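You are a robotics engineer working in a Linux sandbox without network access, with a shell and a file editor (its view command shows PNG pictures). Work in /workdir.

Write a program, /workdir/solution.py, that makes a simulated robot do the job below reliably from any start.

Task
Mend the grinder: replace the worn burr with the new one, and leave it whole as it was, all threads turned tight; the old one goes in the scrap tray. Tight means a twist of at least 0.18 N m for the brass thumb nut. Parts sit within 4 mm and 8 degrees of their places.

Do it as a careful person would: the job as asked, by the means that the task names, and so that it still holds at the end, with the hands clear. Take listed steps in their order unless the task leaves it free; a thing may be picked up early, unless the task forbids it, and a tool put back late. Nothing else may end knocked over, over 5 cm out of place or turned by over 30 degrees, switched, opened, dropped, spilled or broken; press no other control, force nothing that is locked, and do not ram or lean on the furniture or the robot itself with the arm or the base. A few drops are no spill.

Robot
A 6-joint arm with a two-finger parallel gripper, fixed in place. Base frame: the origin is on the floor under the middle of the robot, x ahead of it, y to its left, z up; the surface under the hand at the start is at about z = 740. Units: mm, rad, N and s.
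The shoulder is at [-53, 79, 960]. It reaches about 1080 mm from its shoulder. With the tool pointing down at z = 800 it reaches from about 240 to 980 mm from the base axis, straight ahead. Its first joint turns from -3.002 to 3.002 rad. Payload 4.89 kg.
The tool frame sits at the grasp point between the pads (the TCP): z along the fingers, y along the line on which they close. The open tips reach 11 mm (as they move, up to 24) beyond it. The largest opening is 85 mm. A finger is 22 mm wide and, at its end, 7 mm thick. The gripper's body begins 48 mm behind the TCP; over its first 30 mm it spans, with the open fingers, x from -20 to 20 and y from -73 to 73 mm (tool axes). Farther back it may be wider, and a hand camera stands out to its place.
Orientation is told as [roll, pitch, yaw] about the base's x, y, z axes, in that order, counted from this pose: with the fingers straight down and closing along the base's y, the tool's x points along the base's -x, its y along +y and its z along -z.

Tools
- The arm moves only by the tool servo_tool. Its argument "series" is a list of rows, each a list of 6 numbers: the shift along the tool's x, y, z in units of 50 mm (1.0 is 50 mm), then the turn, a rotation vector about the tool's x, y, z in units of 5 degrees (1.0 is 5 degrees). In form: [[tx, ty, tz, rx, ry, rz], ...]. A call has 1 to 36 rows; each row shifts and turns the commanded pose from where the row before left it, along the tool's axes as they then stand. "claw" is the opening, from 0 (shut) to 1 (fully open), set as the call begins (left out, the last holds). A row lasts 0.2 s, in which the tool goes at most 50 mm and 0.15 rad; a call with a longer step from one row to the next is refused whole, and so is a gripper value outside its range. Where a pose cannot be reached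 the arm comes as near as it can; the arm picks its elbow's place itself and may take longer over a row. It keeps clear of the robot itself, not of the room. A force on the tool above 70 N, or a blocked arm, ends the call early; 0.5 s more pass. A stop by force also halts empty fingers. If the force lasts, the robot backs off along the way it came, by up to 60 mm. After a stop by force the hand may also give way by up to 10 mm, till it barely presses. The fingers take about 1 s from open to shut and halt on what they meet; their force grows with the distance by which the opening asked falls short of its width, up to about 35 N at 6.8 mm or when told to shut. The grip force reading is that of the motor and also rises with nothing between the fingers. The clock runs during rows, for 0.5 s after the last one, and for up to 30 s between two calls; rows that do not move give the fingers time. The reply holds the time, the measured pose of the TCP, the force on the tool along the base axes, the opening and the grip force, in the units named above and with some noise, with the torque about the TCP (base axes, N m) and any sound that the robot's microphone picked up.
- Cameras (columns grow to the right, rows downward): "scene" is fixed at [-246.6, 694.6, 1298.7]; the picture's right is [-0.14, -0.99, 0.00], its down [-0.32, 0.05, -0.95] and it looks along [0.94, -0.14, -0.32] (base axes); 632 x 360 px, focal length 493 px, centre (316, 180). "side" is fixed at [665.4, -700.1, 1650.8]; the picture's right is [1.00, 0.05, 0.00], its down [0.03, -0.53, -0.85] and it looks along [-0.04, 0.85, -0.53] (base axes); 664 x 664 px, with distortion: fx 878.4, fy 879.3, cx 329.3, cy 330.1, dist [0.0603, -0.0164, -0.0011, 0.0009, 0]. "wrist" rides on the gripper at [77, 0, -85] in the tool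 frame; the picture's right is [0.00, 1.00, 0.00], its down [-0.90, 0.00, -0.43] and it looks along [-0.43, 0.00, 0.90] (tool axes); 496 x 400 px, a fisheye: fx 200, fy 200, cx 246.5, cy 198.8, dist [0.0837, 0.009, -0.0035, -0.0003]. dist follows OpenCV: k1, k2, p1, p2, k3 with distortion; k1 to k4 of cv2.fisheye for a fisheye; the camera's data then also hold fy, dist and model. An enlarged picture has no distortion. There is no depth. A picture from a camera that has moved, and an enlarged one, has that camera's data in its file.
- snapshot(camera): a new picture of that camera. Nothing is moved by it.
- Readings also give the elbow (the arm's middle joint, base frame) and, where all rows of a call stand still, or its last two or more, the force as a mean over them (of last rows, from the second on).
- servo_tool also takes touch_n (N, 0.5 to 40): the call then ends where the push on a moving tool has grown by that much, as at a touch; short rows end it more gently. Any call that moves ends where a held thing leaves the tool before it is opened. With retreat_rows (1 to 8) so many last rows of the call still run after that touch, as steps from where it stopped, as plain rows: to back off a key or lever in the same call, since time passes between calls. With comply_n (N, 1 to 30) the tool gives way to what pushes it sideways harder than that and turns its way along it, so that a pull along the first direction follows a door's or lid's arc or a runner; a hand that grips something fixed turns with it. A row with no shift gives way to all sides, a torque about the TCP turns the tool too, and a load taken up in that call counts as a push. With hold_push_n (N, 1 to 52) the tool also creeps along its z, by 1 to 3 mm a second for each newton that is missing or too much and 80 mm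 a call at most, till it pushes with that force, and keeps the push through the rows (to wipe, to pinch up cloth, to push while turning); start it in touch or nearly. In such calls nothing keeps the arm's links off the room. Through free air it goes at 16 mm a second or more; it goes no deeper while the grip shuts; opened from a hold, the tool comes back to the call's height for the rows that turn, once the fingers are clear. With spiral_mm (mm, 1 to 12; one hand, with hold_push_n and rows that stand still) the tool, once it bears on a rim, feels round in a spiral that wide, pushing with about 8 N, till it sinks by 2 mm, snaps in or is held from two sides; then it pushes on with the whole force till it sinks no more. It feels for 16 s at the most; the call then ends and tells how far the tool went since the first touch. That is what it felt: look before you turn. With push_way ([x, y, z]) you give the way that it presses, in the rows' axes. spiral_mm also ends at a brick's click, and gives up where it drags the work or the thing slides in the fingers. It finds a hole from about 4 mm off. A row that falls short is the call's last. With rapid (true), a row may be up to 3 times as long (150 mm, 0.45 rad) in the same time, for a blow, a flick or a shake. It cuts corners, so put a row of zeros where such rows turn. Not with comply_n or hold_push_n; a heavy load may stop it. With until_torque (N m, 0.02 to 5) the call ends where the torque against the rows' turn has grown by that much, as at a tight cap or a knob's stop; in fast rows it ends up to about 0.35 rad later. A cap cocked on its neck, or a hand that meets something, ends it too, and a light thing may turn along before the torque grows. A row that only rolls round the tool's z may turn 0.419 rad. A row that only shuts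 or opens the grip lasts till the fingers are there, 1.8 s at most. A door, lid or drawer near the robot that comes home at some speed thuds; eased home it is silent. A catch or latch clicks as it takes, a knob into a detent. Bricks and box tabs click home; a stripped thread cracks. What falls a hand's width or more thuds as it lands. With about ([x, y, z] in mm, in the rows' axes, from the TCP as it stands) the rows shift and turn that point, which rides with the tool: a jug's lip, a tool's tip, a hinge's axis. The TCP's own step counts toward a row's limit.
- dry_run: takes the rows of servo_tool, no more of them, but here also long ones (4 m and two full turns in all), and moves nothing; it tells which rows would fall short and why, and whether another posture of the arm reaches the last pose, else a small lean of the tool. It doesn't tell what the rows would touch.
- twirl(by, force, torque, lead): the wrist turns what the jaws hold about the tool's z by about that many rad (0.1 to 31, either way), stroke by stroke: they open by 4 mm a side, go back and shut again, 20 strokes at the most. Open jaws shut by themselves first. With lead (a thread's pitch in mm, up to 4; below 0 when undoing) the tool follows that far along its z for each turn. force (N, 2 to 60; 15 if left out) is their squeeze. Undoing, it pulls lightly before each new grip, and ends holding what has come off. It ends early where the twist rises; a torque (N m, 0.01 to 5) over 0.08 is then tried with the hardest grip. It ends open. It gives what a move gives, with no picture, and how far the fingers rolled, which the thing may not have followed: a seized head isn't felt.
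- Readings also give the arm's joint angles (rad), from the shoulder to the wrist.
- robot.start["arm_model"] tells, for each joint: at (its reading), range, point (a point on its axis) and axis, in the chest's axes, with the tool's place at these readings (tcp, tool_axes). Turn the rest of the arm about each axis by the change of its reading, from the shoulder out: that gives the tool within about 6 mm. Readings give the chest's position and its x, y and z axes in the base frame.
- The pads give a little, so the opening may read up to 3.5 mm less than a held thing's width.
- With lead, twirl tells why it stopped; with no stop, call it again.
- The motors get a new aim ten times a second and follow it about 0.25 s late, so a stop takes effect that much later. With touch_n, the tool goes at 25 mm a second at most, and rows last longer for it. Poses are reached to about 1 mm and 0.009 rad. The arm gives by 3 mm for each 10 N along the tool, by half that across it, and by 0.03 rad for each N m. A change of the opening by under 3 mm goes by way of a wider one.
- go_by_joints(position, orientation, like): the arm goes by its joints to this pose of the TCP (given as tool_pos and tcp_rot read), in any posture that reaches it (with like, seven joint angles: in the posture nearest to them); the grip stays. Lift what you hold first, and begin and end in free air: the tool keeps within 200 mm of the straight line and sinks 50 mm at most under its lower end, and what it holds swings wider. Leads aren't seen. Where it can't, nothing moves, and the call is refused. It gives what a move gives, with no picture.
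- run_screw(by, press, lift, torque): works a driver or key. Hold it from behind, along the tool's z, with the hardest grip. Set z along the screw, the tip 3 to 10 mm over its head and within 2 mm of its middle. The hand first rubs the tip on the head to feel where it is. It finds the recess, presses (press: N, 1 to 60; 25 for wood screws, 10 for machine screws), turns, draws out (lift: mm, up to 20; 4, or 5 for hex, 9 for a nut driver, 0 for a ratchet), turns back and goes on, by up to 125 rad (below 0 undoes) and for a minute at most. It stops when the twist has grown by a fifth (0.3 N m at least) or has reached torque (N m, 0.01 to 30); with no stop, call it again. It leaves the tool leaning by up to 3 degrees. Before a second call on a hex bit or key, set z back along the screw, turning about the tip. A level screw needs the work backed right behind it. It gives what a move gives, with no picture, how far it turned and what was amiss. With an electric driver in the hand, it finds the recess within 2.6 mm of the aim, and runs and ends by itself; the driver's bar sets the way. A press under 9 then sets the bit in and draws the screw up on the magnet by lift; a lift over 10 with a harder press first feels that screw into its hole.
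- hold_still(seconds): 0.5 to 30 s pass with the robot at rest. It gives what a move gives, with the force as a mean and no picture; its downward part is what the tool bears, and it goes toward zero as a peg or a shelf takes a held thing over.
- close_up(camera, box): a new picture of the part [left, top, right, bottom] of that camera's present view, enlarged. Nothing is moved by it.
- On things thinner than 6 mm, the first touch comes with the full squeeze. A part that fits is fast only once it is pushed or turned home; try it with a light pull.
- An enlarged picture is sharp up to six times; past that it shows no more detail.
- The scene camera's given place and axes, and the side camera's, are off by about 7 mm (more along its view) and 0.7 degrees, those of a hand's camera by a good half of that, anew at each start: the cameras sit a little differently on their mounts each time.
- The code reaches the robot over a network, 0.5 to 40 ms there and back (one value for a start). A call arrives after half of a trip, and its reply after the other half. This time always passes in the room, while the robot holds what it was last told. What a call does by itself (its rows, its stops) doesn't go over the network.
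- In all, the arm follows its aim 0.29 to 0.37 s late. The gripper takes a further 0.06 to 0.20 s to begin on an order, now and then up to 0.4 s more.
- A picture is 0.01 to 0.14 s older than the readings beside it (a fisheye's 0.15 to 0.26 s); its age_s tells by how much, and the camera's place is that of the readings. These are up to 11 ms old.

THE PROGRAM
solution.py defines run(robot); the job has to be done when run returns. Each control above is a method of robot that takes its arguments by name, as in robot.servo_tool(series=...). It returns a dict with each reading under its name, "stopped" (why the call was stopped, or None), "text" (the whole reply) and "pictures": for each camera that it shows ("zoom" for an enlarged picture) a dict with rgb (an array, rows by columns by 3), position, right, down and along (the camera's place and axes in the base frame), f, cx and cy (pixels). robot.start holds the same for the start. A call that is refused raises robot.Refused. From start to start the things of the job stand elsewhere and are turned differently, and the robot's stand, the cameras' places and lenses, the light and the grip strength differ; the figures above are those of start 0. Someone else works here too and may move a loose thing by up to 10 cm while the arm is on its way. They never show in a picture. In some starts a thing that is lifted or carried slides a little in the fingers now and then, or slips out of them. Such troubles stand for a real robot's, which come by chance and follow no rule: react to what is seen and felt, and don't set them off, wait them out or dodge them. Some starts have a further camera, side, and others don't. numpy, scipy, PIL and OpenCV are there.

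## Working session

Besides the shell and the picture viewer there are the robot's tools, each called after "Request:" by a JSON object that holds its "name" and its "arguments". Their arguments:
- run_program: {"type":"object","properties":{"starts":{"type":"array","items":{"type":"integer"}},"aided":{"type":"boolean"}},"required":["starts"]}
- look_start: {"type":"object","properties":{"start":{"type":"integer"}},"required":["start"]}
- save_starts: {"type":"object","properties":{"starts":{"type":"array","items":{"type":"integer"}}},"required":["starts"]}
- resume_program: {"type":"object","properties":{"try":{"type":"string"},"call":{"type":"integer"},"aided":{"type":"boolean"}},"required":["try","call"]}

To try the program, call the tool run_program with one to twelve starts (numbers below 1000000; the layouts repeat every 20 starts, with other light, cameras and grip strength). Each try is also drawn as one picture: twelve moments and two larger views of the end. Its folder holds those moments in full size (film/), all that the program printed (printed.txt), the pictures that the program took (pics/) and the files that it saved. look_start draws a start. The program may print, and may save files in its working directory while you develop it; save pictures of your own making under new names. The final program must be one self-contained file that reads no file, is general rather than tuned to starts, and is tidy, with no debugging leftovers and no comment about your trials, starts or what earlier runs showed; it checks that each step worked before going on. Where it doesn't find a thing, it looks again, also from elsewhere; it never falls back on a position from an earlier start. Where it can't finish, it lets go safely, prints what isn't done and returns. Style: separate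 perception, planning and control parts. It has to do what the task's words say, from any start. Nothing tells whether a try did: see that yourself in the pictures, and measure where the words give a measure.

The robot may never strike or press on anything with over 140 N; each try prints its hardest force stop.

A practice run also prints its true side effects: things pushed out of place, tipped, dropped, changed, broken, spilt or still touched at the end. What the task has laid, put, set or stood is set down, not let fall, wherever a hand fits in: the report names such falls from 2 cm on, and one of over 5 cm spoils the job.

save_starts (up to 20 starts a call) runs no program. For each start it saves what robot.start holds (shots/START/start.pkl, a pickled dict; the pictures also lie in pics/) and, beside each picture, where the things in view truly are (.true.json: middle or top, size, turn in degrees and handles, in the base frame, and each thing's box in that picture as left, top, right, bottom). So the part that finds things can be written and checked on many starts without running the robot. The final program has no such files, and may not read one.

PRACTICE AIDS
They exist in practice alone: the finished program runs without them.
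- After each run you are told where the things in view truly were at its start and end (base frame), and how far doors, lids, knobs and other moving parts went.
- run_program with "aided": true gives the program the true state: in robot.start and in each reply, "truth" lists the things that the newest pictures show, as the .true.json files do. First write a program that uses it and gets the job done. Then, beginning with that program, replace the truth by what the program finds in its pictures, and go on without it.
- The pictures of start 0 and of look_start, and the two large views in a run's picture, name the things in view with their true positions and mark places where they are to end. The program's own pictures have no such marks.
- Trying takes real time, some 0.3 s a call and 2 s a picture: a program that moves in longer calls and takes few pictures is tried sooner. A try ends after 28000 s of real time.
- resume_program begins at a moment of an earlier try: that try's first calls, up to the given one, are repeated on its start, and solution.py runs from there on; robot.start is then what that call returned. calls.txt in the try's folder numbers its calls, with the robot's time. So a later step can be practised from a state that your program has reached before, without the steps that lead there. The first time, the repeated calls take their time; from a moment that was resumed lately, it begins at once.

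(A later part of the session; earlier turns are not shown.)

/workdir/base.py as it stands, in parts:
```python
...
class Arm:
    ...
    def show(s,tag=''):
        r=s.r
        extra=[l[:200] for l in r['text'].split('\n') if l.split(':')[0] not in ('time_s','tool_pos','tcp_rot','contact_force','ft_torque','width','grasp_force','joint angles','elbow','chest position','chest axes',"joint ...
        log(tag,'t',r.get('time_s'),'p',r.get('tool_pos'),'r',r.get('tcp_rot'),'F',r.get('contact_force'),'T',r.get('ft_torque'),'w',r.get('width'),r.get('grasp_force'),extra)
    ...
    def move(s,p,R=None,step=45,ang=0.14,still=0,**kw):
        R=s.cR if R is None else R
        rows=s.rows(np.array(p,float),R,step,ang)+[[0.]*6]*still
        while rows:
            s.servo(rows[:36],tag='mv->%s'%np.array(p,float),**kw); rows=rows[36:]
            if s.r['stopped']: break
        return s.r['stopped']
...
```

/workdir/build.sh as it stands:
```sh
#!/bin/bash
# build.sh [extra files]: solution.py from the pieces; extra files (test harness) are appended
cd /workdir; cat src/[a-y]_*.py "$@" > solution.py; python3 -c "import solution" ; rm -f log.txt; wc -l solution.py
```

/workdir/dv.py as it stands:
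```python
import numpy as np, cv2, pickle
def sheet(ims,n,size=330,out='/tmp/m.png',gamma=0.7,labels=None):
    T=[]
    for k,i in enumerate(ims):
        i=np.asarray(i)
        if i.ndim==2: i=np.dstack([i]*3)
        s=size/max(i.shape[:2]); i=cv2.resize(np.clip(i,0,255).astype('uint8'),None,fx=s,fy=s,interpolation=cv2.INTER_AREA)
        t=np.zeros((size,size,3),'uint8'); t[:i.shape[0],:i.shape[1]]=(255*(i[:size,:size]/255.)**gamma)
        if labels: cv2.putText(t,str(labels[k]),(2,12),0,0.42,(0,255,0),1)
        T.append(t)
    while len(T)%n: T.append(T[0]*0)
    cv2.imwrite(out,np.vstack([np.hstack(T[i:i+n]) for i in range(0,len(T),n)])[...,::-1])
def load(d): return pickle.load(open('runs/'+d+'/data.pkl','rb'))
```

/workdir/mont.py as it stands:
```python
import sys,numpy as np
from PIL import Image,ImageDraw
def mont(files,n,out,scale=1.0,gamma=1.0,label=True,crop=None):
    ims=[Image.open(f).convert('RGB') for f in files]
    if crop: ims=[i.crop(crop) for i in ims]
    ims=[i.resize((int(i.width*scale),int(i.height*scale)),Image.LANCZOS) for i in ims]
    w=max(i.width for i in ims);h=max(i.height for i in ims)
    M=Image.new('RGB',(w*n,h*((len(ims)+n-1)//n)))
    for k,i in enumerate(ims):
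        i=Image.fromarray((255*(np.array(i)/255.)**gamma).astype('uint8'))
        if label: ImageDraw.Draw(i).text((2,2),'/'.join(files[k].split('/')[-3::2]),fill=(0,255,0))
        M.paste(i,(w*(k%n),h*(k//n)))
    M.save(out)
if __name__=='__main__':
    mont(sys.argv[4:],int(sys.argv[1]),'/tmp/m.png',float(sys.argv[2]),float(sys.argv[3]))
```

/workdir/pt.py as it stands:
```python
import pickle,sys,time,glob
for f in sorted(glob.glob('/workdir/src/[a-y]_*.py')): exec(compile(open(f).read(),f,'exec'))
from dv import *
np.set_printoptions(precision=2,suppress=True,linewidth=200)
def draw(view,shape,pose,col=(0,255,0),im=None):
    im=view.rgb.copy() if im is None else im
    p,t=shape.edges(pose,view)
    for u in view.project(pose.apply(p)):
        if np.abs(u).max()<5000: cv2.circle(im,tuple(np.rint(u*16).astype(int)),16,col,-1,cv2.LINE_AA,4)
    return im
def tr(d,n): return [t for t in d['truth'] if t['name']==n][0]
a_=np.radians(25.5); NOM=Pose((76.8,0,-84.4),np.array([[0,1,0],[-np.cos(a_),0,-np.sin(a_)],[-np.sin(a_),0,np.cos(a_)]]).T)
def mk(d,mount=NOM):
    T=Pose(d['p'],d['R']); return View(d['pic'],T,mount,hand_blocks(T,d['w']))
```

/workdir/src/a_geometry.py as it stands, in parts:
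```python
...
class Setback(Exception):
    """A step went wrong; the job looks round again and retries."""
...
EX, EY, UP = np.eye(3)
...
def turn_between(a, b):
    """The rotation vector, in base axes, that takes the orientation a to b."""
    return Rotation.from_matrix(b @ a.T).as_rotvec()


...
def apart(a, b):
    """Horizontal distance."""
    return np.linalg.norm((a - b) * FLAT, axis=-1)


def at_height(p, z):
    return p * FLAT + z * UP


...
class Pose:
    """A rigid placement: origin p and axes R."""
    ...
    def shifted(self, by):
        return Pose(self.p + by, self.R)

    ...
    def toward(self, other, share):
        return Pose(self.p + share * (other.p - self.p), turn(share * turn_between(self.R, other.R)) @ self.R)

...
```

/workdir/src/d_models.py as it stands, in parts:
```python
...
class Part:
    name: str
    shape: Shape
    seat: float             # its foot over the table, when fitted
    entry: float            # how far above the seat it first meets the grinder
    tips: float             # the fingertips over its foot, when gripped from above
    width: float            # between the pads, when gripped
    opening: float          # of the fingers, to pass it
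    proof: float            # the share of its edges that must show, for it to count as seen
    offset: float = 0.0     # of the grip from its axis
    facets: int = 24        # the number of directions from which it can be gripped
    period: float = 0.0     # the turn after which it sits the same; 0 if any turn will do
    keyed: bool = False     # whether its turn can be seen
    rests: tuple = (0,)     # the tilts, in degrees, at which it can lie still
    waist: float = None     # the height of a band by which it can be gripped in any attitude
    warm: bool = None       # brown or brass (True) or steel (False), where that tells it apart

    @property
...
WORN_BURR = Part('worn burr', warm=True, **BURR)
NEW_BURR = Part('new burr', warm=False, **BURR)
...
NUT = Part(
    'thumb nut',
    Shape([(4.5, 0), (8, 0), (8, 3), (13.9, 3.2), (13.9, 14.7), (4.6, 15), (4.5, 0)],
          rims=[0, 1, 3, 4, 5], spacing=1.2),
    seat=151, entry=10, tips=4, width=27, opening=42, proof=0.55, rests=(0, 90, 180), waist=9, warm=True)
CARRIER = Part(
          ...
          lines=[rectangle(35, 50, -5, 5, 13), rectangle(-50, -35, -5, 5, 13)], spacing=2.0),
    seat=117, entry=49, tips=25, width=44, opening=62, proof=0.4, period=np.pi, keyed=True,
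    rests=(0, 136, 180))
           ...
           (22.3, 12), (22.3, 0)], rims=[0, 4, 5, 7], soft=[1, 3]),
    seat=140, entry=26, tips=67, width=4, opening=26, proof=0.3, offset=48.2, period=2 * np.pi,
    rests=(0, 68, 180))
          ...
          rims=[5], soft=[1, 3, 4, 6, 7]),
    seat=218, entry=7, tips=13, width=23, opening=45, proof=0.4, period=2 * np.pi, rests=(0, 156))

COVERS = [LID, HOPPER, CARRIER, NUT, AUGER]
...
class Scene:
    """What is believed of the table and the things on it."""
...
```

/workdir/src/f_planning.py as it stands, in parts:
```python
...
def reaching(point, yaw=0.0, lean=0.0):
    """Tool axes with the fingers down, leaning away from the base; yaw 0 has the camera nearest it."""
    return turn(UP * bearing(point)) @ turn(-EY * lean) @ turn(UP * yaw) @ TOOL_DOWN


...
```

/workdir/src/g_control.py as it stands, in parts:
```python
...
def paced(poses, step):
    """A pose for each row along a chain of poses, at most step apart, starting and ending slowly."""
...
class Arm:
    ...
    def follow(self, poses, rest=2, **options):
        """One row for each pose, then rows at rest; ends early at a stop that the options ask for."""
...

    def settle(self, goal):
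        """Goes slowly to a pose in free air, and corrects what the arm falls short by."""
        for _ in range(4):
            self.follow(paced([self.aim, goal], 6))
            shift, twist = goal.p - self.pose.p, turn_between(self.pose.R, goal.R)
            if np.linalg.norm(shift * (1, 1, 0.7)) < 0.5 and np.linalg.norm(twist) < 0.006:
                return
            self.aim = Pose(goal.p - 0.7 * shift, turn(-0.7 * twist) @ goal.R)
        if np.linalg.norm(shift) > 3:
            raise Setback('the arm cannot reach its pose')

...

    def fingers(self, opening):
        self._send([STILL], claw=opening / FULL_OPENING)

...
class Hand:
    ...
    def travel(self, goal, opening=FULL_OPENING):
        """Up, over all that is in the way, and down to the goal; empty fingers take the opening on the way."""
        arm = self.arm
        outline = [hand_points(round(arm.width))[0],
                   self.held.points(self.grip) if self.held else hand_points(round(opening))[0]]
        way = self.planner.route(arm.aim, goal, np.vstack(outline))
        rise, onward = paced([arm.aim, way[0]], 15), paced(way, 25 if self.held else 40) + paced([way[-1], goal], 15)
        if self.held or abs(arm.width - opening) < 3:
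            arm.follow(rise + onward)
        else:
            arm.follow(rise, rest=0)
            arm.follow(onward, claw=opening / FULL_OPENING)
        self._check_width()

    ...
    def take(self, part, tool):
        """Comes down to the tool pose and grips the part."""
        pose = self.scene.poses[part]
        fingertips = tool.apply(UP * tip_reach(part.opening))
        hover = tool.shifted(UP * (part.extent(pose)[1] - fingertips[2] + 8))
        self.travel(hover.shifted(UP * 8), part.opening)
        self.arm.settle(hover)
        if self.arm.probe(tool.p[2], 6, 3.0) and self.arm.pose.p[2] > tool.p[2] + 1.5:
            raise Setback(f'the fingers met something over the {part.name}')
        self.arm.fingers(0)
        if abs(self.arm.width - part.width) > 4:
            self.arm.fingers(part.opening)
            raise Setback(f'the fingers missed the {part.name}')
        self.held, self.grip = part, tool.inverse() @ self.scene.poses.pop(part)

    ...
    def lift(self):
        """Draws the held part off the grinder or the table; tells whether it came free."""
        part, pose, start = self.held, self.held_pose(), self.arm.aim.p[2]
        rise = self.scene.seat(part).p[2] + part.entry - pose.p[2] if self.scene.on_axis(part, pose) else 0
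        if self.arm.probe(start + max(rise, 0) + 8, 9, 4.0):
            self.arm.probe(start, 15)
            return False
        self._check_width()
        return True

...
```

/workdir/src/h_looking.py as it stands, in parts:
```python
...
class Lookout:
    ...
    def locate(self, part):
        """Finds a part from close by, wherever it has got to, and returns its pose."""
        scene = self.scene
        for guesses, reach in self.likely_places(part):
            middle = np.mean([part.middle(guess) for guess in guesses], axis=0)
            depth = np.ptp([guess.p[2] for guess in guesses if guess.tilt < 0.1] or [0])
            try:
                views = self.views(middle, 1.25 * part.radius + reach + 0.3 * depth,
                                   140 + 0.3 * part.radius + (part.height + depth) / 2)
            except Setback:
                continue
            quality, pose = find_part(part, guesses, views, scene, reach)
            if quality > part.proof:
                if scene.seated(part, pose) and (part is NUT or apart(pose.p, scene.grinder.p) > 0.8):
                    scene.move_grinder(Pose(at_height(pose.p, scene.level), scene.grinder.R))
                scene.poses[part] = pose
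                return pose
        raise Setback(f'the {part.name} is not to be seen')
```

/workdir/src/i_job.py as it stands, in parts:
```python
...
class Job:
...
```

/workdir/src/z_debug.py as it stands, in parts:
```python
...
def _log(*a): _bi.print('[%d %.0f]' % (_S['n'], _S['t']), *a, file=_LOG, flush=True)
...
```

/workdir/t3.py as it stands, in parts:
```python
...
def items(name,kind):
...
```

```bash
cd /workdir && ls runs/017_start0/pics | grep png | tr '\n' ' ' | cut -c1-400; python3 mont.py 4 0.75 0.8 runs/017_start0/pics/{096,152,274,288}_zoom.png; cat > /tmp/exp.py <<'E'
def _main(robot):
    job=Job(robot); arm=job.arm
    p=np.array([600,350,1100.]); job.hand.travel(Pose(p,reaching(p)))
    def go(d,n=2,rest=2,tag='',**kw):
        a=arm.aim; arm.follow([a.shifted(a.R@np.array(d,float)*(k+1)/n) for k in range(n)],rest=rest,**kw)
        _log('EXP',tag,d,(arm.pose.p-arm.aim.p)@a.R,1000*turn_between(arm.aim.R,arm.pose.R)@a.R)
    for i in range(3): go((0,0,0),tag='still')
    for i in range(8): go((0,0,2),tag='down')
    for i in range(6): go((2*(-1)**i,0,0),tag='altx')
    for i in range(6): go((0,2*(-1)**i,0),tag='alty')
    for i in range(6): go((0,0,0.3),n=1,tag='tiny')
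    for i in range(6): go((0.3,0,0),n=1,tag='tinyx')
    for i in range(6): go((0,0,2),tag='touch',touch_n=5)
    for i in range(5): go((0,0,2),rest=6,tag='longrest')
    for i in range(5): go((0,0,20),n=10,tag='long',touch_n=5)
E
./build.sh src/z_debug.py /tmp/exp.py
```

```text
000_scene.png 000_side.png 000_wrist.png 001_scene.png 003_wrist.png 006_zoom.png 008_zoom.png 011_zoom.png 013_zoom.png 016_zoom.png 018_zoom.png 021_wrist.png 023_wrist.png 026_wrist.png 029_zoom.png 032_zoom.png 034_zoom.png 045_zoom.png 056_zoom.png 058_zoom.png 061_zoom.png 063_zoom.png 075_zoom.png 083_zoom.png 085_zoom.png 087_zoom.png 090_zoom.png 102_zoom.png 111_zoom.png 113_zoom.png 115
1719 solution.pyTraceback (most recent call last):
  File "/workdir/mont.py", line 15, in <module>
    mont(sys.argv[4:],int(sys.argv[1]),'/tmp/m.png',float(sys.argv[2]),float(sys.argv[3]))
    ~~~~^^^^^^^^^^^^^^^^^^^^^^^^^^^^^^^^^^^^^^^^^^^^^^^^^^^^^^^^^^^^^^^^^^^^^^^^^^^^^^^^^^
  File "/workdir/mont.py", line 4, in mont
    ims=[Image.open(f).convert('RGB') for f in files]
         ~~~~~~~~~~^^^
    fp = builtins.open(filename, "rb")
FileNotFoundError: [Errno 2] No such file or directory: 'runs/017_start0/pics/096_zoom.png'
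```

View /tmp/m.png

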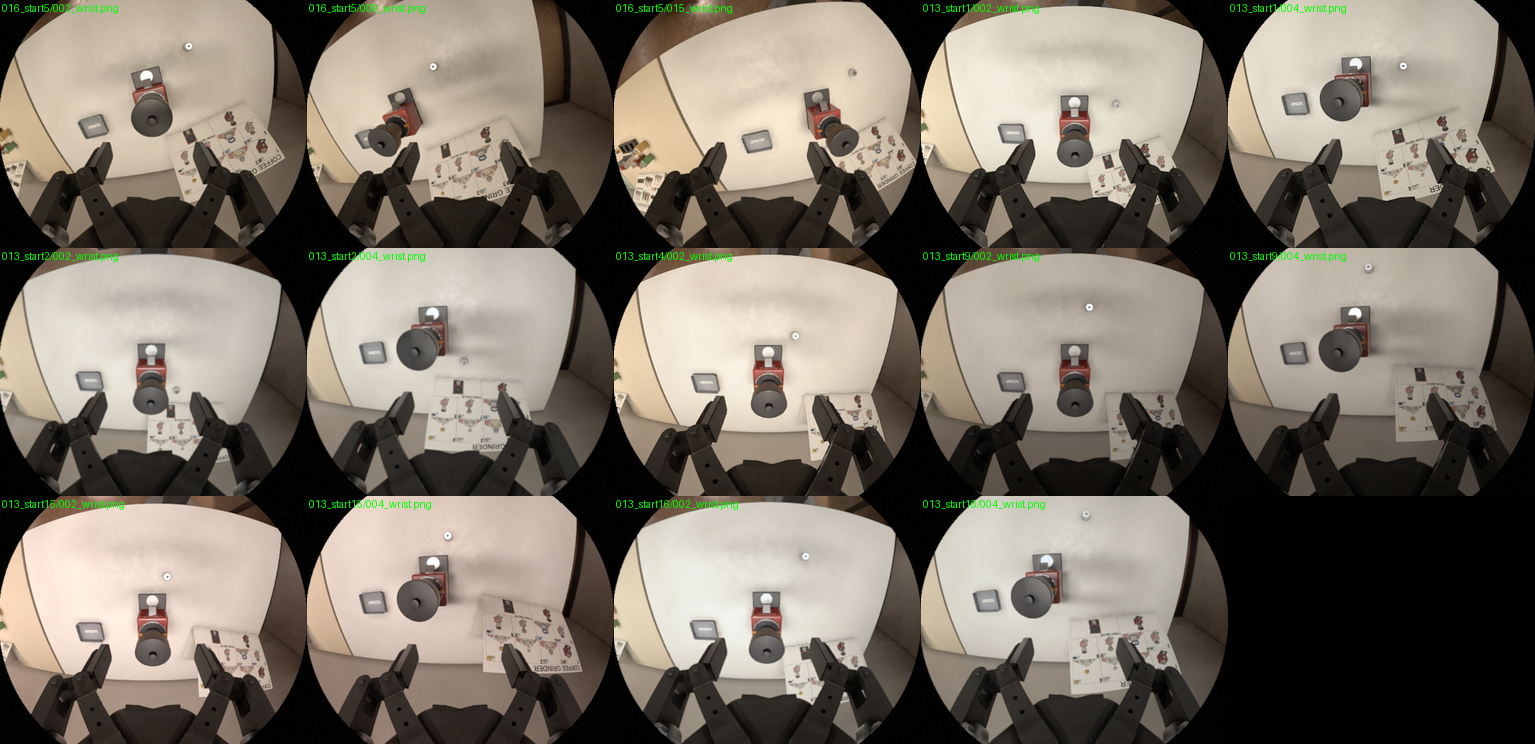

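Request:
{"name": "run_program", "arguments": {"starts": [0], "aided": true}}

```text
start 0: the program ran to its end; ended at 84 s after 52 calls; force stops 0; side effects: none; picture: runs/018_start0/film.png
truly, at the start (base frame, mm): new burr middle [573.0, 485.0, 752.0], turned -158.0 degrees; ring carrier middle [689.0, 456.0, 874.0], turned -45.0 degrees; hopper gasket middle [689.0, 456.0, 874.0], turned -45.0 degrees; grinder hopper middle [689.0, 456.0, 922.0], turned -45.0 degrees; grinder lid middle [689.0, 456.0, 972.0], turned -45.0 degrees; scrap tray top [944.0, 286.0, 744.0], turned -45.0 degrees
truly, at the end (base frame, mm): new burr middle [573.0, 485.0, 752.0], turned -158.0 degrees; ring carrier middle [689.0, 456.0, 874.0], turned -45.0 degrees; hopper gasket middle [689.0, 456.0, 874.0], turned -45.0 degrees; grinder hopper middle [689.0, 456.0, 922.0], turned -45.0 degrees; grinder lid middle [689.0, 456.0, 972.0], turned -45.0 degrees; scrap tray top [944.0, 286.0, 744.0], turned -45.0 degrees; coffee grinder middle [669.0, 435.0, 821.0], turned -45.0 degrees; scrap tray middle [944.0, 286.0, 754.0], turned -45.0 degrees
```

```bash
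cd /workdir && grep EXP runs/018_start0/log.txt | sed 's/.*EXP //; s/  */ /g'
```

```text
still (0, 0, 0) [ 0.63 -0.68 -1.6 ] [ 0. 2. -0.93]
still (0, 0, 0) [ 0.63 -0.68 -1.6 ] [ 0. 2. -0.93]
still (0, 0, 0) [ 0.63 -0.68 -1.6 ] [ 0. 2. -0.93]
down (0, 0, 2) [ 0.45 -0.78 -1.5 ] [ 0. 2. -0.93]
down (0, 0, 2) [-0.01 -1.17 -0.2 ] [ 0. 2. -0.93]
down (0, 0, 2) [-0.74 -0.32 -0.3 ] [ 0. 2. -0.93]
down (0, 0, 2) [-0.74 -0.32 0.1 ] [ 0. 2. -0.93]
down (0, 0, 2) [-1.37 0.36 1.1 ] [ 0. 2. -0.93]
down (0, 0, 2) [-1.28 0.41 0.1 ] [ 0. 2. -0.93]
down (0, 0, 2) [-1.45 0.31 0.2 ] [ 0. 2. -0.93]
down (0, 0, 2) [-1.45 0.31 -0.7 ] [ 0. 2. -0.93]
altx (2, 0, 0) [-0.24 -0.24 0.2 ] [ 0. 2. -0.93]
altx (-2, 0, 0) [0.09 0.05 0.3 ] [ 0. 2. -0.93]
altx (2, 0, 0) [-0.82 -0.24 0.4 ] [ 0. 2. -0.93]
altx (-2, 0, 0) [-0.12 -0.19 -0.7 ] [ 0. 2. -0.93]
altx (2, 0, 0) [-0.32 -0.3 -0.7 ] [ 0. 2. -0.93]
altx (-2, 0, 0) [ 0.01 -1.61 -0.6 ] [ 0. 2. -0.93]
alty (0, 2, 0) [-0.5 -1.14 -0.7 ] [ 0. 2. -0.93]
alty (0, -2, 0) [-0.73 -1.93 0. ] [ 0. 2. -0.93]
alty (0, 2, 0) [-0.47 -1. -0.1 ] [ 0. 2. -0.93]
alty (0, -2, 0) [ 0.09 0.05 -0.1 ] [ 0. 2. -0.93]
alty (0, 2, 0) [-0.47 0.39 -0.1 ] [ 0. 2. -0.93]
alty (0, -2, 0) [ 0.12 0.19 -0.3 ] [ 0. 2. -0.93]
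tiny (0, 0, 0.3) [ 0.05 -0.09 0.4 ] [ 0. 2. -0.93]
tiny (0, 0, 0.3) [0.63 0.71 0.7 ] [ 0. 2. -0.93]
tiny (0, 0, 0.3) [-0.01 0.22 0.6 ] [ 0. 2. -0.93]
tiny (0, 0, 0.3) [0.07 0.27 0.3 ] [ 0. 2. -0.93]
tiny (0, 0, 0.3) [-0.14 0.04 1. ] [ 0. 2. -0.93]
tiny (0, 0, 0.3) [-0.05 0.09 0.7 ] [ 0. 2. -0.93]
tinyx (0.3, 0, 0) [-0.3 -0. -0.5] [ 0. 2. -0.93]
tinyx (0.3, 0, 0) [ 0.89 -0.17 -0.3 ] [ 0. 2. -0.93]
tinyx (0.3, 0, 0) [ 0.59 -0.17 -0.3 ] [ 0. 2. -0.93]
tinyx (0.3, 0, 0) [ 0.29 -0.17 -0.3 ] [ 0. 2. -0.93]
tinyx (0.3, 0, 0) [-0.01 -0.17 -0.3 ] [ 0. 2. -0.93]
tinyx (0.3, 0, 0) [ 0.45 0.5 -0.1 ] [ 0. 2. -0.93]
touch (0, 0, 2) [ 0.4 0.59 -0.1 ] [ 0. 2. -0.93]
touch (0, 0, 2) [ 0.47 0.28 -0.3 ] [ 0. 2. -0.93]
touch (0, 0, 2) [ 0.28 0.4 -0.4 ] [ 0. 2. -0.93]
touch (0, 0, 2) [-0.31 -0.17 0.1 ] [ 0. 2. -0.93]
touch (0, 0, 2) [-0.52 -0.41 0.3 ] [ 0. 2. -0.93]
touch (0, 0, 2) [-1.16 -0.9 -0.8 ] [ 0. 2. -0.93]
longrest (0, 0, 2) [-1.11 -0.99 -0.6 ] [ 0. 2. -0.93]
longrest (0, 0, 2) [-0.12 -0.3 -0.2 ] [ 0. 2. -0.93]
longrest (0, 0, 2) [-0.35 -0.31 0.1 ] [ 0. 2. -0.93]
longrest (0, 0, 2) [-0.12 -0.3 -0.1 ] [ 0. 2. -0.93]
longrest (0, 0, 2) [-0.31 -0.17 0.6 ] [ 0. 2. -0.93]
long (0, 0, 20) [ 0.55 0.33 -0.5 ] [ 0. 2. -0.93]
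long (0, 0, 20) [-0.21 -0.35 -0.7 ] [ 0. 2. -0.93]
long (0, 0, 20) [-0.17 -0.21 0.4 ] [ 0. 2. -0.93]
long (0, 0, 20) [-0.92 0.28 -0.3 ] [ 0. 2. -0.93]
long (0, 0, 20) [ 0.36 1.26 -0.4 ] [ 0. 2. -0.93]
```

```bash
cd /workdir && cat >> pt.py <<'E'
PARTS={p.name:p for p in [*COVERS,WORN_BURR,NEW_BURR]}
def pics(run):
    D=load(run); out={}
    for d in D:
        d['pic']['rgb']=cv2.imdecode(np.frombuffer(d['pic']['rgb'],np.uint8),1); out[d['n']]=d
    return out
def vw(d): return mk(d,Pose(*d['mount']))
def sc(d):
    s=d['scene']; S=Scene(); S.level=s['level']
    for k in('grinder','tray','card'): setattr(S,k,s[k] and Pose(*s[k]))
    S.poses={PARTS[k]:Pose(*v) for k,v in s['poses'].items()}
    S.table=type('T',(),dict(warmth=s['warmth'],to_edge=staticmethod(lambda p:np.full(p.shape[:-1],100))))
    return S
E
cat > show.py <<'E'
from pt import *
# show.py size run:n,n,n run:n ...
ims=[];L=[]
for a in sys.argv[2:]:
    run,ns=a.split(':'); D=pics(run)
    for n in ns.split(','):
        ks=[k for k in D if int(n.split('-')[0])<=k<=int(n.split('-')[-1])]
        for k in ks: ims.append(D[k]['pic']['rgb']); L.append('%s %d'%(run,k))
size=int(sys.argv[1]); sheet(ims,min(len(ims),1500//size),size=size,labels=L,gamma=0.8)
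E
python3 show.py 370 017_start0:96,152,274,23
```

```text
(no output)
```

View /tmp/m.png

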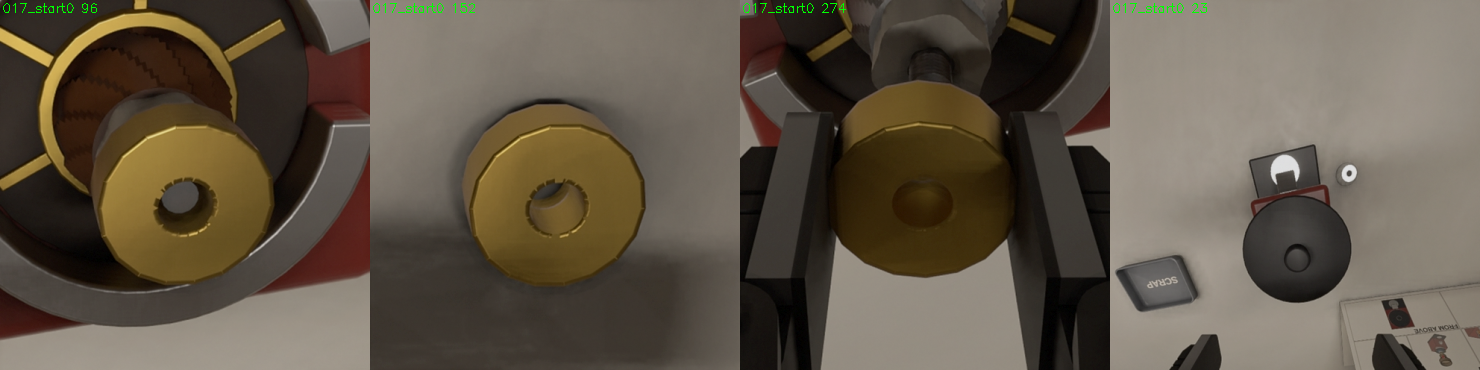

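```bash
cd /workdir && cat > ed.py <<'E'
def sub(f,a,b):
    f='/workdir/src/'+f; s=open(f).read(); assert s.count(a)==1,(f,a,s.count(a)); open(f,'w').write(s.replace(a,b))
def between(f,a,b,new):
    f='/workdir/src/'+f; s=open(f).read(); i=s.index(a); j=s.index(b,i) if b else len(s); open(f,'w').write(s[:i]+new+s[j:])
E
python3 - <<'E'
from ed import *
between('g_control.py','    def settle(self, goal):','    def fingers(','''    def move(self, poses, **options):
        """Follows poses through free air. The arm's error is mostly chance, so little of it is taken as bias."""
        self.follow(poses, **options)
        error = self.pose.p - self.aim.p
        if np.linalg.norm(error) > 8:
            self.aim = self.pose
            raise Setback('the arm fell short of its pose')
        self.aim = self.aim.toward(self.pose, 0.15)

    def probe(self, height, touch, step=2.0):
        """Goes straight up or down to a height; tells whether a touch of that many N stopped it."""
        start, way = self.aim, height - self.aim.p[2]
        gone = np.cumsum(np.minimum(step, 1 + 0.4 * np.arange(abs(way) + 1)))
        gone = [*gone[gone < abs(way)], abs(way)]
        self.follow([start.shifted(UP * np.sign(way) * length) for length in gone], touch_n=touch)
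        if self.stopped:
            self.aim = Pose(at_height(start.p, self.pose.p[2]), start.R)
        return bool(self.stopped)

''')
sub('g_control.py',"""            arm.follow(rise + onward)
""","""            arm.move(rise + onward)
""")
sub('g_control.py',"arm.follow(onward, claw","arm.move(onward, claw")
sub('g_control.py',"""        self.travel(hover.shifted(UP * 8), part.opening)
        self.arm.settle(hover)
""","""        self.travel(hover.shifted(UP * 8), part.opening)
        self.arm.move(paced([self.arm.aim, hover], 6))
""")
sub('g_control.py',"        self.arm.settle(hover)\n        return","        self.arm.move(paced([self.arm.aim, hover], 6))\n        return")
sub('g_control.py',"max(rise, 0) + 8, 9, 4.0)","max(rise, 0) + 8, 8, 4.0)")
sub('d_models.py',"    offset: float = 0.0 ","    play: float = 0.8       # how far off the shaft it may seem when fitted\n    offset: float = 0.0 ")
sub('d_models.py',"opening=42, proof=0.55, ","opening=42, proof=0.55, play=0.0, ")
sub('d_models.py',"opening=62, proof=0.4, ","opening=62, proof=0.4, play=2.3, ")
sub('d_models.py',"opening=26, proof=0.3, ","opening=26, proof=0.4, play=2.6, ")
sub('d_models.py',"opening=45, proof=0.4, ","opening=45, proof=0.5, play=3.3, ")
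sub('h_looking.py',"(part is NUT or apart(pose.p, scene.grinder.p) > 0.8)","apart(pose.p, scene.grinder.p) > part.play")
E
./build.sh src/z_debug.py; wc -l src/*
```

```text
1704 solution.py
  167 src/a_geometry.py
  227 src/c_vision.py
  209 src/d_models.py
  218 src/e_detect.py
  227 src/f_planning.py
  254 src/g_control.py
  183 src/h_looking.py
  156 src/i_job.py
   63 src/z_debug.py
 1704 total
```

Request:
{"name": "run_program", "arguments": {"starts": [1,7,10,16,17,36,2,5,12,13], "aided": true}}

```text
start 1: the program ran to its end; ended at 1053 s after 354 calls; force stops 0; side effects: none; picture: runs/019_start1/film.png
truly, at the start (base frame, mm): new burr middle [403.0, 489.0, 752.0], turned -35.0 degrees; ring carrier middle [583.0, 421.0, 874.0], turned -45.0 degrees; hopper gasket middle [583.0, 421.0, 874.0], turned -45.0 degrees; grinder hopper middle [583.0, 421.0, 922.0], turned -45.0 degrees; grinder lid middle [583.0, 421.0, 972.0], turned -45.0 degrees; scrap tray top [838.0, 251.0, 744.0], turned -45.0 degrees
truly, at the end (base frame, mm): new burr middle [583.0, 421.0, 867.0], turned -43.0 degrees; ring carrier middle [584.0, 421.0, 874.0], turned -45.0 degrees; hopper gasket middle [584.0, 421.0, 874.0], turned -45.0 degrees; grinder hopper middle [584.0, 421.0, 922.0], turned -48.0 degrees; grinder lid middle [583.0, 421.0, 972.0], turned -45.0 degrees; scrap tray top [838.0, 251.0, 744.0], turned -45.0 degrees
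[53] Trying again: the part slipped out of the fingers.
[72] Trying again: the part slipped out of the fingers.

start 7: the program ran to its end; ended at 1180 s after 357 calls; force stops 0; side effects: none; picture: runs/019_start7/film.png
truly, at the start (base frame, mm): new burr middle [274.0, 518.0, 752.0], turned 108.0 degrees; ring carrier middle [619.0, 527.0, 874.0], turned -45.0 degrees; hopper gasket middle [619.0, 527.0, 874.0], turned -45.0 degrees; grinder hopper middle [619.0, 527.0, 922.0], turned -45.0 degrees; grinder lid middle [619.0, 527.0, 972.0], turned -45.0 degrees; scrap tray top [873.0, 357.0, 744.0], turned -45.0 degrees
truly, at the end (base frame, mm): new burr middle [274.0, 518.0, 752.0], turned 108.0 degrees; bean auger middle [559.0, 267.0, 746.0], turned -61.0 degrees; ring carrier middle [379.0, 507.0, 757.0], turned -45.0 degrees; hopper gasket middle [379.0, 507.0, 757.0], turned -45.0 degrees; grinder hopper middle [459.0, 347.0, 782.0], turned -46.0 degrees; grinder lid middle [679.0, 327.0, 754.0], turned -45.0 degrees; brass thumb nut middle [459.0, 687.0, 747.0], turned 163.0 degrees; worn burr middle [869.0, 355.0, 756.0], turned -71.0 degrees; scrap tray top [873.0, 357.0, 744.0], turned -45.0 degrees
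[356] Stopped: the new burr is not to be seen. Not done: fit the new burr; fit the auger; fit the thumb nut; fit the ring carrier; fit the hopper; fit the lid.

start 10: the program ran to its end; ended at 1210 s after 345 calls; force stops 0; side effects: none; picture: runs/019_start10/film.png
truly, at the start (base frame, mm): new burr middle [292.0, 376.0, 752.0], turned 147.0 degrees; ring carrier middle [548.0, 456.0, 874.0], turned -45.0 degrees; hopper gasket middle [548.0, 456.0, 874.0], turned -45.0 degrees; grinder hopper middle [548.0, 456.0, 922.0], turned -45.0 degrees; grinder lid middle [548.0, 456.0, 972.0], turned -45.0 degrees; scrap tray top [803.0, 287.0, 744.0], turned -45.0 degrees; coffee grinder middle [527.0, 435.0, 821.0], turned -45.0 degrees
truly, at the end (base frame, mm): new burr middle [548.0, 456.0, 867.0], turned 116.0 degrees; ring carrier middle [548.0, 457.0, 874.0], turned -45.0 degrees; hopper gasket middle [549.0, 457.0, 874.0], turned -46.0 degrees; grinder hopper middle [549.0, 456.0, 922.0], turned -47.0 degrees; grinder lid middle [549.0, 457.0, 972.0], turned -45.0 degrees; worn burr middle [802.0, 282.0, 756.0], turned -74.0 degrees; scrap tray top [803.0, 287.0, 744.0], turned -45.0 degrees; coffee grinder middle [527.0, 435.0, 821.0], turned -45.0 degrees

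start 16: the program ran to its end; ended at 1761 s after 535 calls; force stops 0; side effects: none; picture: runs/019_start16/film.png
truly, at the start (base frame, mm): new burr middle [406.0, 308.0, 752.0], turned 119.0 degrees; ring carrier middle [689.0, 386.0, 874.0], turned -45.0 degrees; hopper gasket middle [689.0, 386.0, 874.0], turned -45.0 degrees; grinder hopper middle [689.0, 386.0, 922.0], turned -45.0 degrees; grinder lid middle [689.0, 386.0, 972.0], turned -45.0 degrees; scrap tray top [944.0, 216.0, 744.0], turned -45.0 degrees
truly, at the end (base frame, mm): new burr middle [690.0, 385.0, 867.0], turned 104.0 degrees; bean auger middle [689.0, 386.0, 885.0], turned -46.0 degrees; ring carrier middle [529.0, 226.0, 757.0], turned -59.0 degrees; hopper gasket middle [529.0, 226.0, 757.0], turned -59.0 degrees; grinder hopper middle [729.0, 165.0, 782.0], turned -60.0 degrees; grinder lid middle [569.0, 526.0, 754.0], turned -31.0 degrees; brass thumb nut middle [553.0, 402.0, 747.0], turned 99.0 degrees; worn burr middle [943.0, 212.0, 756.0], turned -62.0 degrees; scrap tray top [944.0, 216.0, 744.0], turned -45.0 degrees
[70] Trying again: the part slipped out of the fingers.
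[371] Trying again: the part slipped out of the fingers.
[534] Stopped: the thumb nut is not to be seen. Not done: fit the thumb nut; fit the ring carrier; fit the hopper; fit the lid.

start 17: the program ran to its end; ended at 974 s after 295 calls; force stops 0; side effects: none; picture: runs/019_start17/film.png
truly, at the start (base frame, mm): new burr middle [292.0, 436.0, 752.0], turned -58.0 degrees; ring carrier middle [583.0, 491.0, 874.0], turned -45.0 degrees; hopper gasket middle [583.0, 491.0, 874.0], turned -45.0 degrees; grinder hopper middle [583.0, 491.0, 922.0], turned -45.0 degrees; grinder lid middle [583.0, 491.0, 972.0], turned -45.0 degrees; scrap tray top [838.0, 322.0, 744.0], turned -45.0 degrees
truly, at the end (base frame, mm): new burr middle [292.0, 436.0, 752.0], turned -58.0 degrees; bean auger middle [383.0, 492.0, 746.0], turned -32.0 degrees; ring carrier middle [424.0, 332.0, 757.0], turned -45.0 degrees; hopper gasket middle [424.0, 332.0, 757.0], turned -45.0 degrees; grinder hopper middle [644.0, 291.0, 782.0], turned -76.0 degrees; grinder lid middle [445.0, 612.0, 754.0], turned -15.0 degrees; worn burr middle [839.0, 322.0, 756.0], turned -73.0 degrees; scrap tray top [838.0, 322.0, 744.0], turned -45.0 degrees
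[294] Stopped: the arm fell short of its pose. Not done: fit the new burr; fit the auger; fit the thumb nut; fit the ring carrier; fit the hopper; fit the lid.

start 36: the program ran to its end; ended at 1729 s after 506 calls; force stops 0; side effects: none; picture: runs/019_start36/film.png
truly, at the start (base frame, mm): new burr middle [406.0, 308.0, 752.0], turned 119.0 degrees; ring carrier middle [689.0, 385.0, 874.0], turned -45.0 degrees; hopper gasket middle [689.0, 385.0, 874.0], turned -45.0 degrees; grinder hopper middle [689.0, 385.0, 922.0], turned -45.0 degrees; grinder lid middle [689.0, 385.0, 972.0], turned -45.0 degrees; scrap tray top [944.0, 216.0, 744.0], turned -45.0 degrees
truly, at the end (base frame, mm): new burr middle [689.0, 386.0, 867.0], turned 133.0 degrees; ring carrier middle [690.0, 385.0, 874.0], turned -46.0 degrees; hopper gasket middle [690.0, 385.0, 874.0], turned -45.0 degrees; grinder hopper middle [690.0, 385.0, 922.0], turned -46.0 degrees; grinder lid middle [691.0, 385.0, 972.0], turned -45.0 degrees; worn burr middle [944.0, 211.0, 756.0], turned -61.0 degrees; scrap tray top [944.0, 216.0, 744.0], turned -45.0 degrees
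[258] Trying again: the fingers missed the new burr.

start 2: the program ran to its end; ended at 1026 s after 323 calls; force stops 0; side effects: none; picture: runs/019_start2/film.png
truly, at the start (base frame, mm): new burr middle [770.0, 105.0, 752.0], turned 81.0 degrees; ring carrier middle [660.0, -15.0, 874.0], turned -90.0 degrees; hopper gasket middle [660.0, -15.0, 874.0], turned -90.0 degrees; grinder hopper middle [660.0, -15.0, 922.0], turned -90.0 degrees; grinder lid middle [660.0, -15.0, 972.0], turned -90.0 degrees; scrap tray top [720.0, -315.0, 744.0], turned -90.0 degrees
truly, at the end (base frame, mm): new burr middle [661.0, -15.0, 867.0], turned 66.0 degrees; ring carrier middle [661.0, -15.0, 874.0], turned -89.0 degrees; hopper gasket middle [661.0, -15.0, 874.0], turned -90.0 degrees; grinder hopper middle [660.0, -16.0, 922.0], turned -92.0 degrees; grinder lid middle [661.0, -16.0, 972.0], turned -91.0 degrees; worn burr middle [716.0, -318.0, 756.0], turned -102.0 degrees; scrap tray top [720.0, -315.0, 744.0], turned -90.0 degrees; coffee grinder middle [631.0, -15.0, 821.0], turned -90.0 degrees

start 5: the program ran to its end; ended at 4 s after 3 calls; force stops 0; side effects: none; picture: runs/019_start5/film.png
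truly, at the start (base frame, mm): new burr middle [-13.0, 498.0, 752.0], turned 72.0 degrees; ring carrier middle [165.0, 660.0, 874.0], turned 0.0 degrees; hopper gasket middle [165.0, 660.0, 874.0], turned 0.0 degrees; grinder hopper middle [165.0, 660.0, 922.0], turned 0.0 degrees; grinder lid middle [165.0, 660.0, 972.0], turned 0.0 degrees; scrap tray top [465.0, 720.0, 744.0], turned 0.0 degrees
truly, at the end (base frame, mm): new burr middle [-13.0, 498.0, 752.0], turned 72.0 degrees; ring carrier middle [165.0, 660.0, 874.0], turned 0.0 degrees; hopper gasket middle [165.0, 660.0, 874.0], turned 0.0 degrees; grinder hopper middle [165.0, 660.0, 922.0], turned 0.0 degrees; grinder lid middle [165.0, 660.0, 972.0], turned 0.0 degrees; scrap tray top [465.0, 720.0, 744.0], turned 0.0 degrees
[2] Stopped: the arm fell short of its pose. Not done: take off the lid; take off the hopper; take off the ring carrier; take off the thumb nut; take off the auger; put the worn burr in the scrap tray; fit the new burr; fit the auger; fit the thumb nut; fit the ring carrier; fit the hopper; fit the lid.

start 12: the program ran to its end; ended at 782 s after 268 calls; force stops 0; side effects: none; picture: runs/019_start12/film.png
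truly, at the start (base frame, mm): new burr middle [619.0, 589.0, 752.0], turned 97.0 degrees; ring carrier middle [548.0, 456.0, 874.0], turned -45.0 degrees; hopper gasket middle [548.0, 456.0, 874.0], turned -45.0 degrees; grinder hopper middle [548.0, 456.0, 922.0], turned -45.0 degrees; grinder lid middle [548.0, 456.0, 972.0], turned -45.0 degrees; scrap tray top [803.0, 287.0, 744.0], turned -45.0 degrees
truly, at the end (base frame, mm): new burr middle [547.0, 456.0, 867.0], turned 23.0 degrees; bean auger middle [707.0, 476.0, 746.0], turned -1.0 degrees; ring carrier middle [388.0, 297.0, 757.0], turned -45.0 degrees; hopper gasket middle [388.0, 297.0, 757.0], turned -45.0 degrees; grinder hopper middle [608.0, 256.0, 782.0], turned -76.0 degrees; grinder lid middle [388.0, 556.0, 754.0], turned -16.0 degrees; brass thumb nut middle [667.0, 377.0, 747.0], turned -36.0 degrees; worn burr middle [801.0, 282.0, 756.0], turned -73.0 degrees; scrap tray top [803.0, 287.0, 744.0], turned -45.0 degrees
[203] Trying again: there is no clear way to take the auger.
[211] Trying again: there is no clear way to take the auger.
[219] Trying again: there is no clear way to take the auger.
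[227] Trying again: there is no clear way to take the auger.
[235] Trying again: there is no clear way to take the auger.
[243] Trying again: there is no clear way to take the auger.
[251] Trying again: there is no clear way to take the auger.
[259] Trying again: there is no clear way to take the auger.
[267] Stopped: the auger is not where it belongs after 8 attempts. Not done: fit the auger; fit the thumb nut; fit the ring carrier; fit the hopper; fit the lid.

start 13: the program ran to its end; ended at 1056 s after 317 calls; force stops 0; side effects: none; picture: runs/019_start13/film.png
truly, at the start (base frame, mm): new burr middle [742.0, 546.0, 752.0], turned 80.0 degrees; ring carrier middle [654.0, 421.0, 874.0], turned -45.0 degrees; hopper gasket middle [654.0, 421.0, 874.0], turned -45.0 degrees; grinder hopper middle [654.0, 421.0, 922.0], turned -45.0 degrees; grinder lid middle [654.0, 421.0, 972.0], turned -45.0 degrees; scrap tray top [909.0, 251.0, 744.0], turned -45.0 degrees; coffee grinder middle [633.0, 400.0, 821.0], turned -45.0 degrees
truly, at the end (base frame, mm): new burr middle [654.0, 420.0, 867.0], turned 112.0 degrees; ring carrier middle [654.0, 421.0, 874.0], turned -46.0 degrees; hopper gasket middle [654.0, 421.0, 874.0], turned -45.0 degrees; grinder hopper middle [655.0, 420.0, 922.0], turned -45.0 degrees; grinder lid middle [654.0, 420.0, 972.0], turned -46.0 degrees
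```

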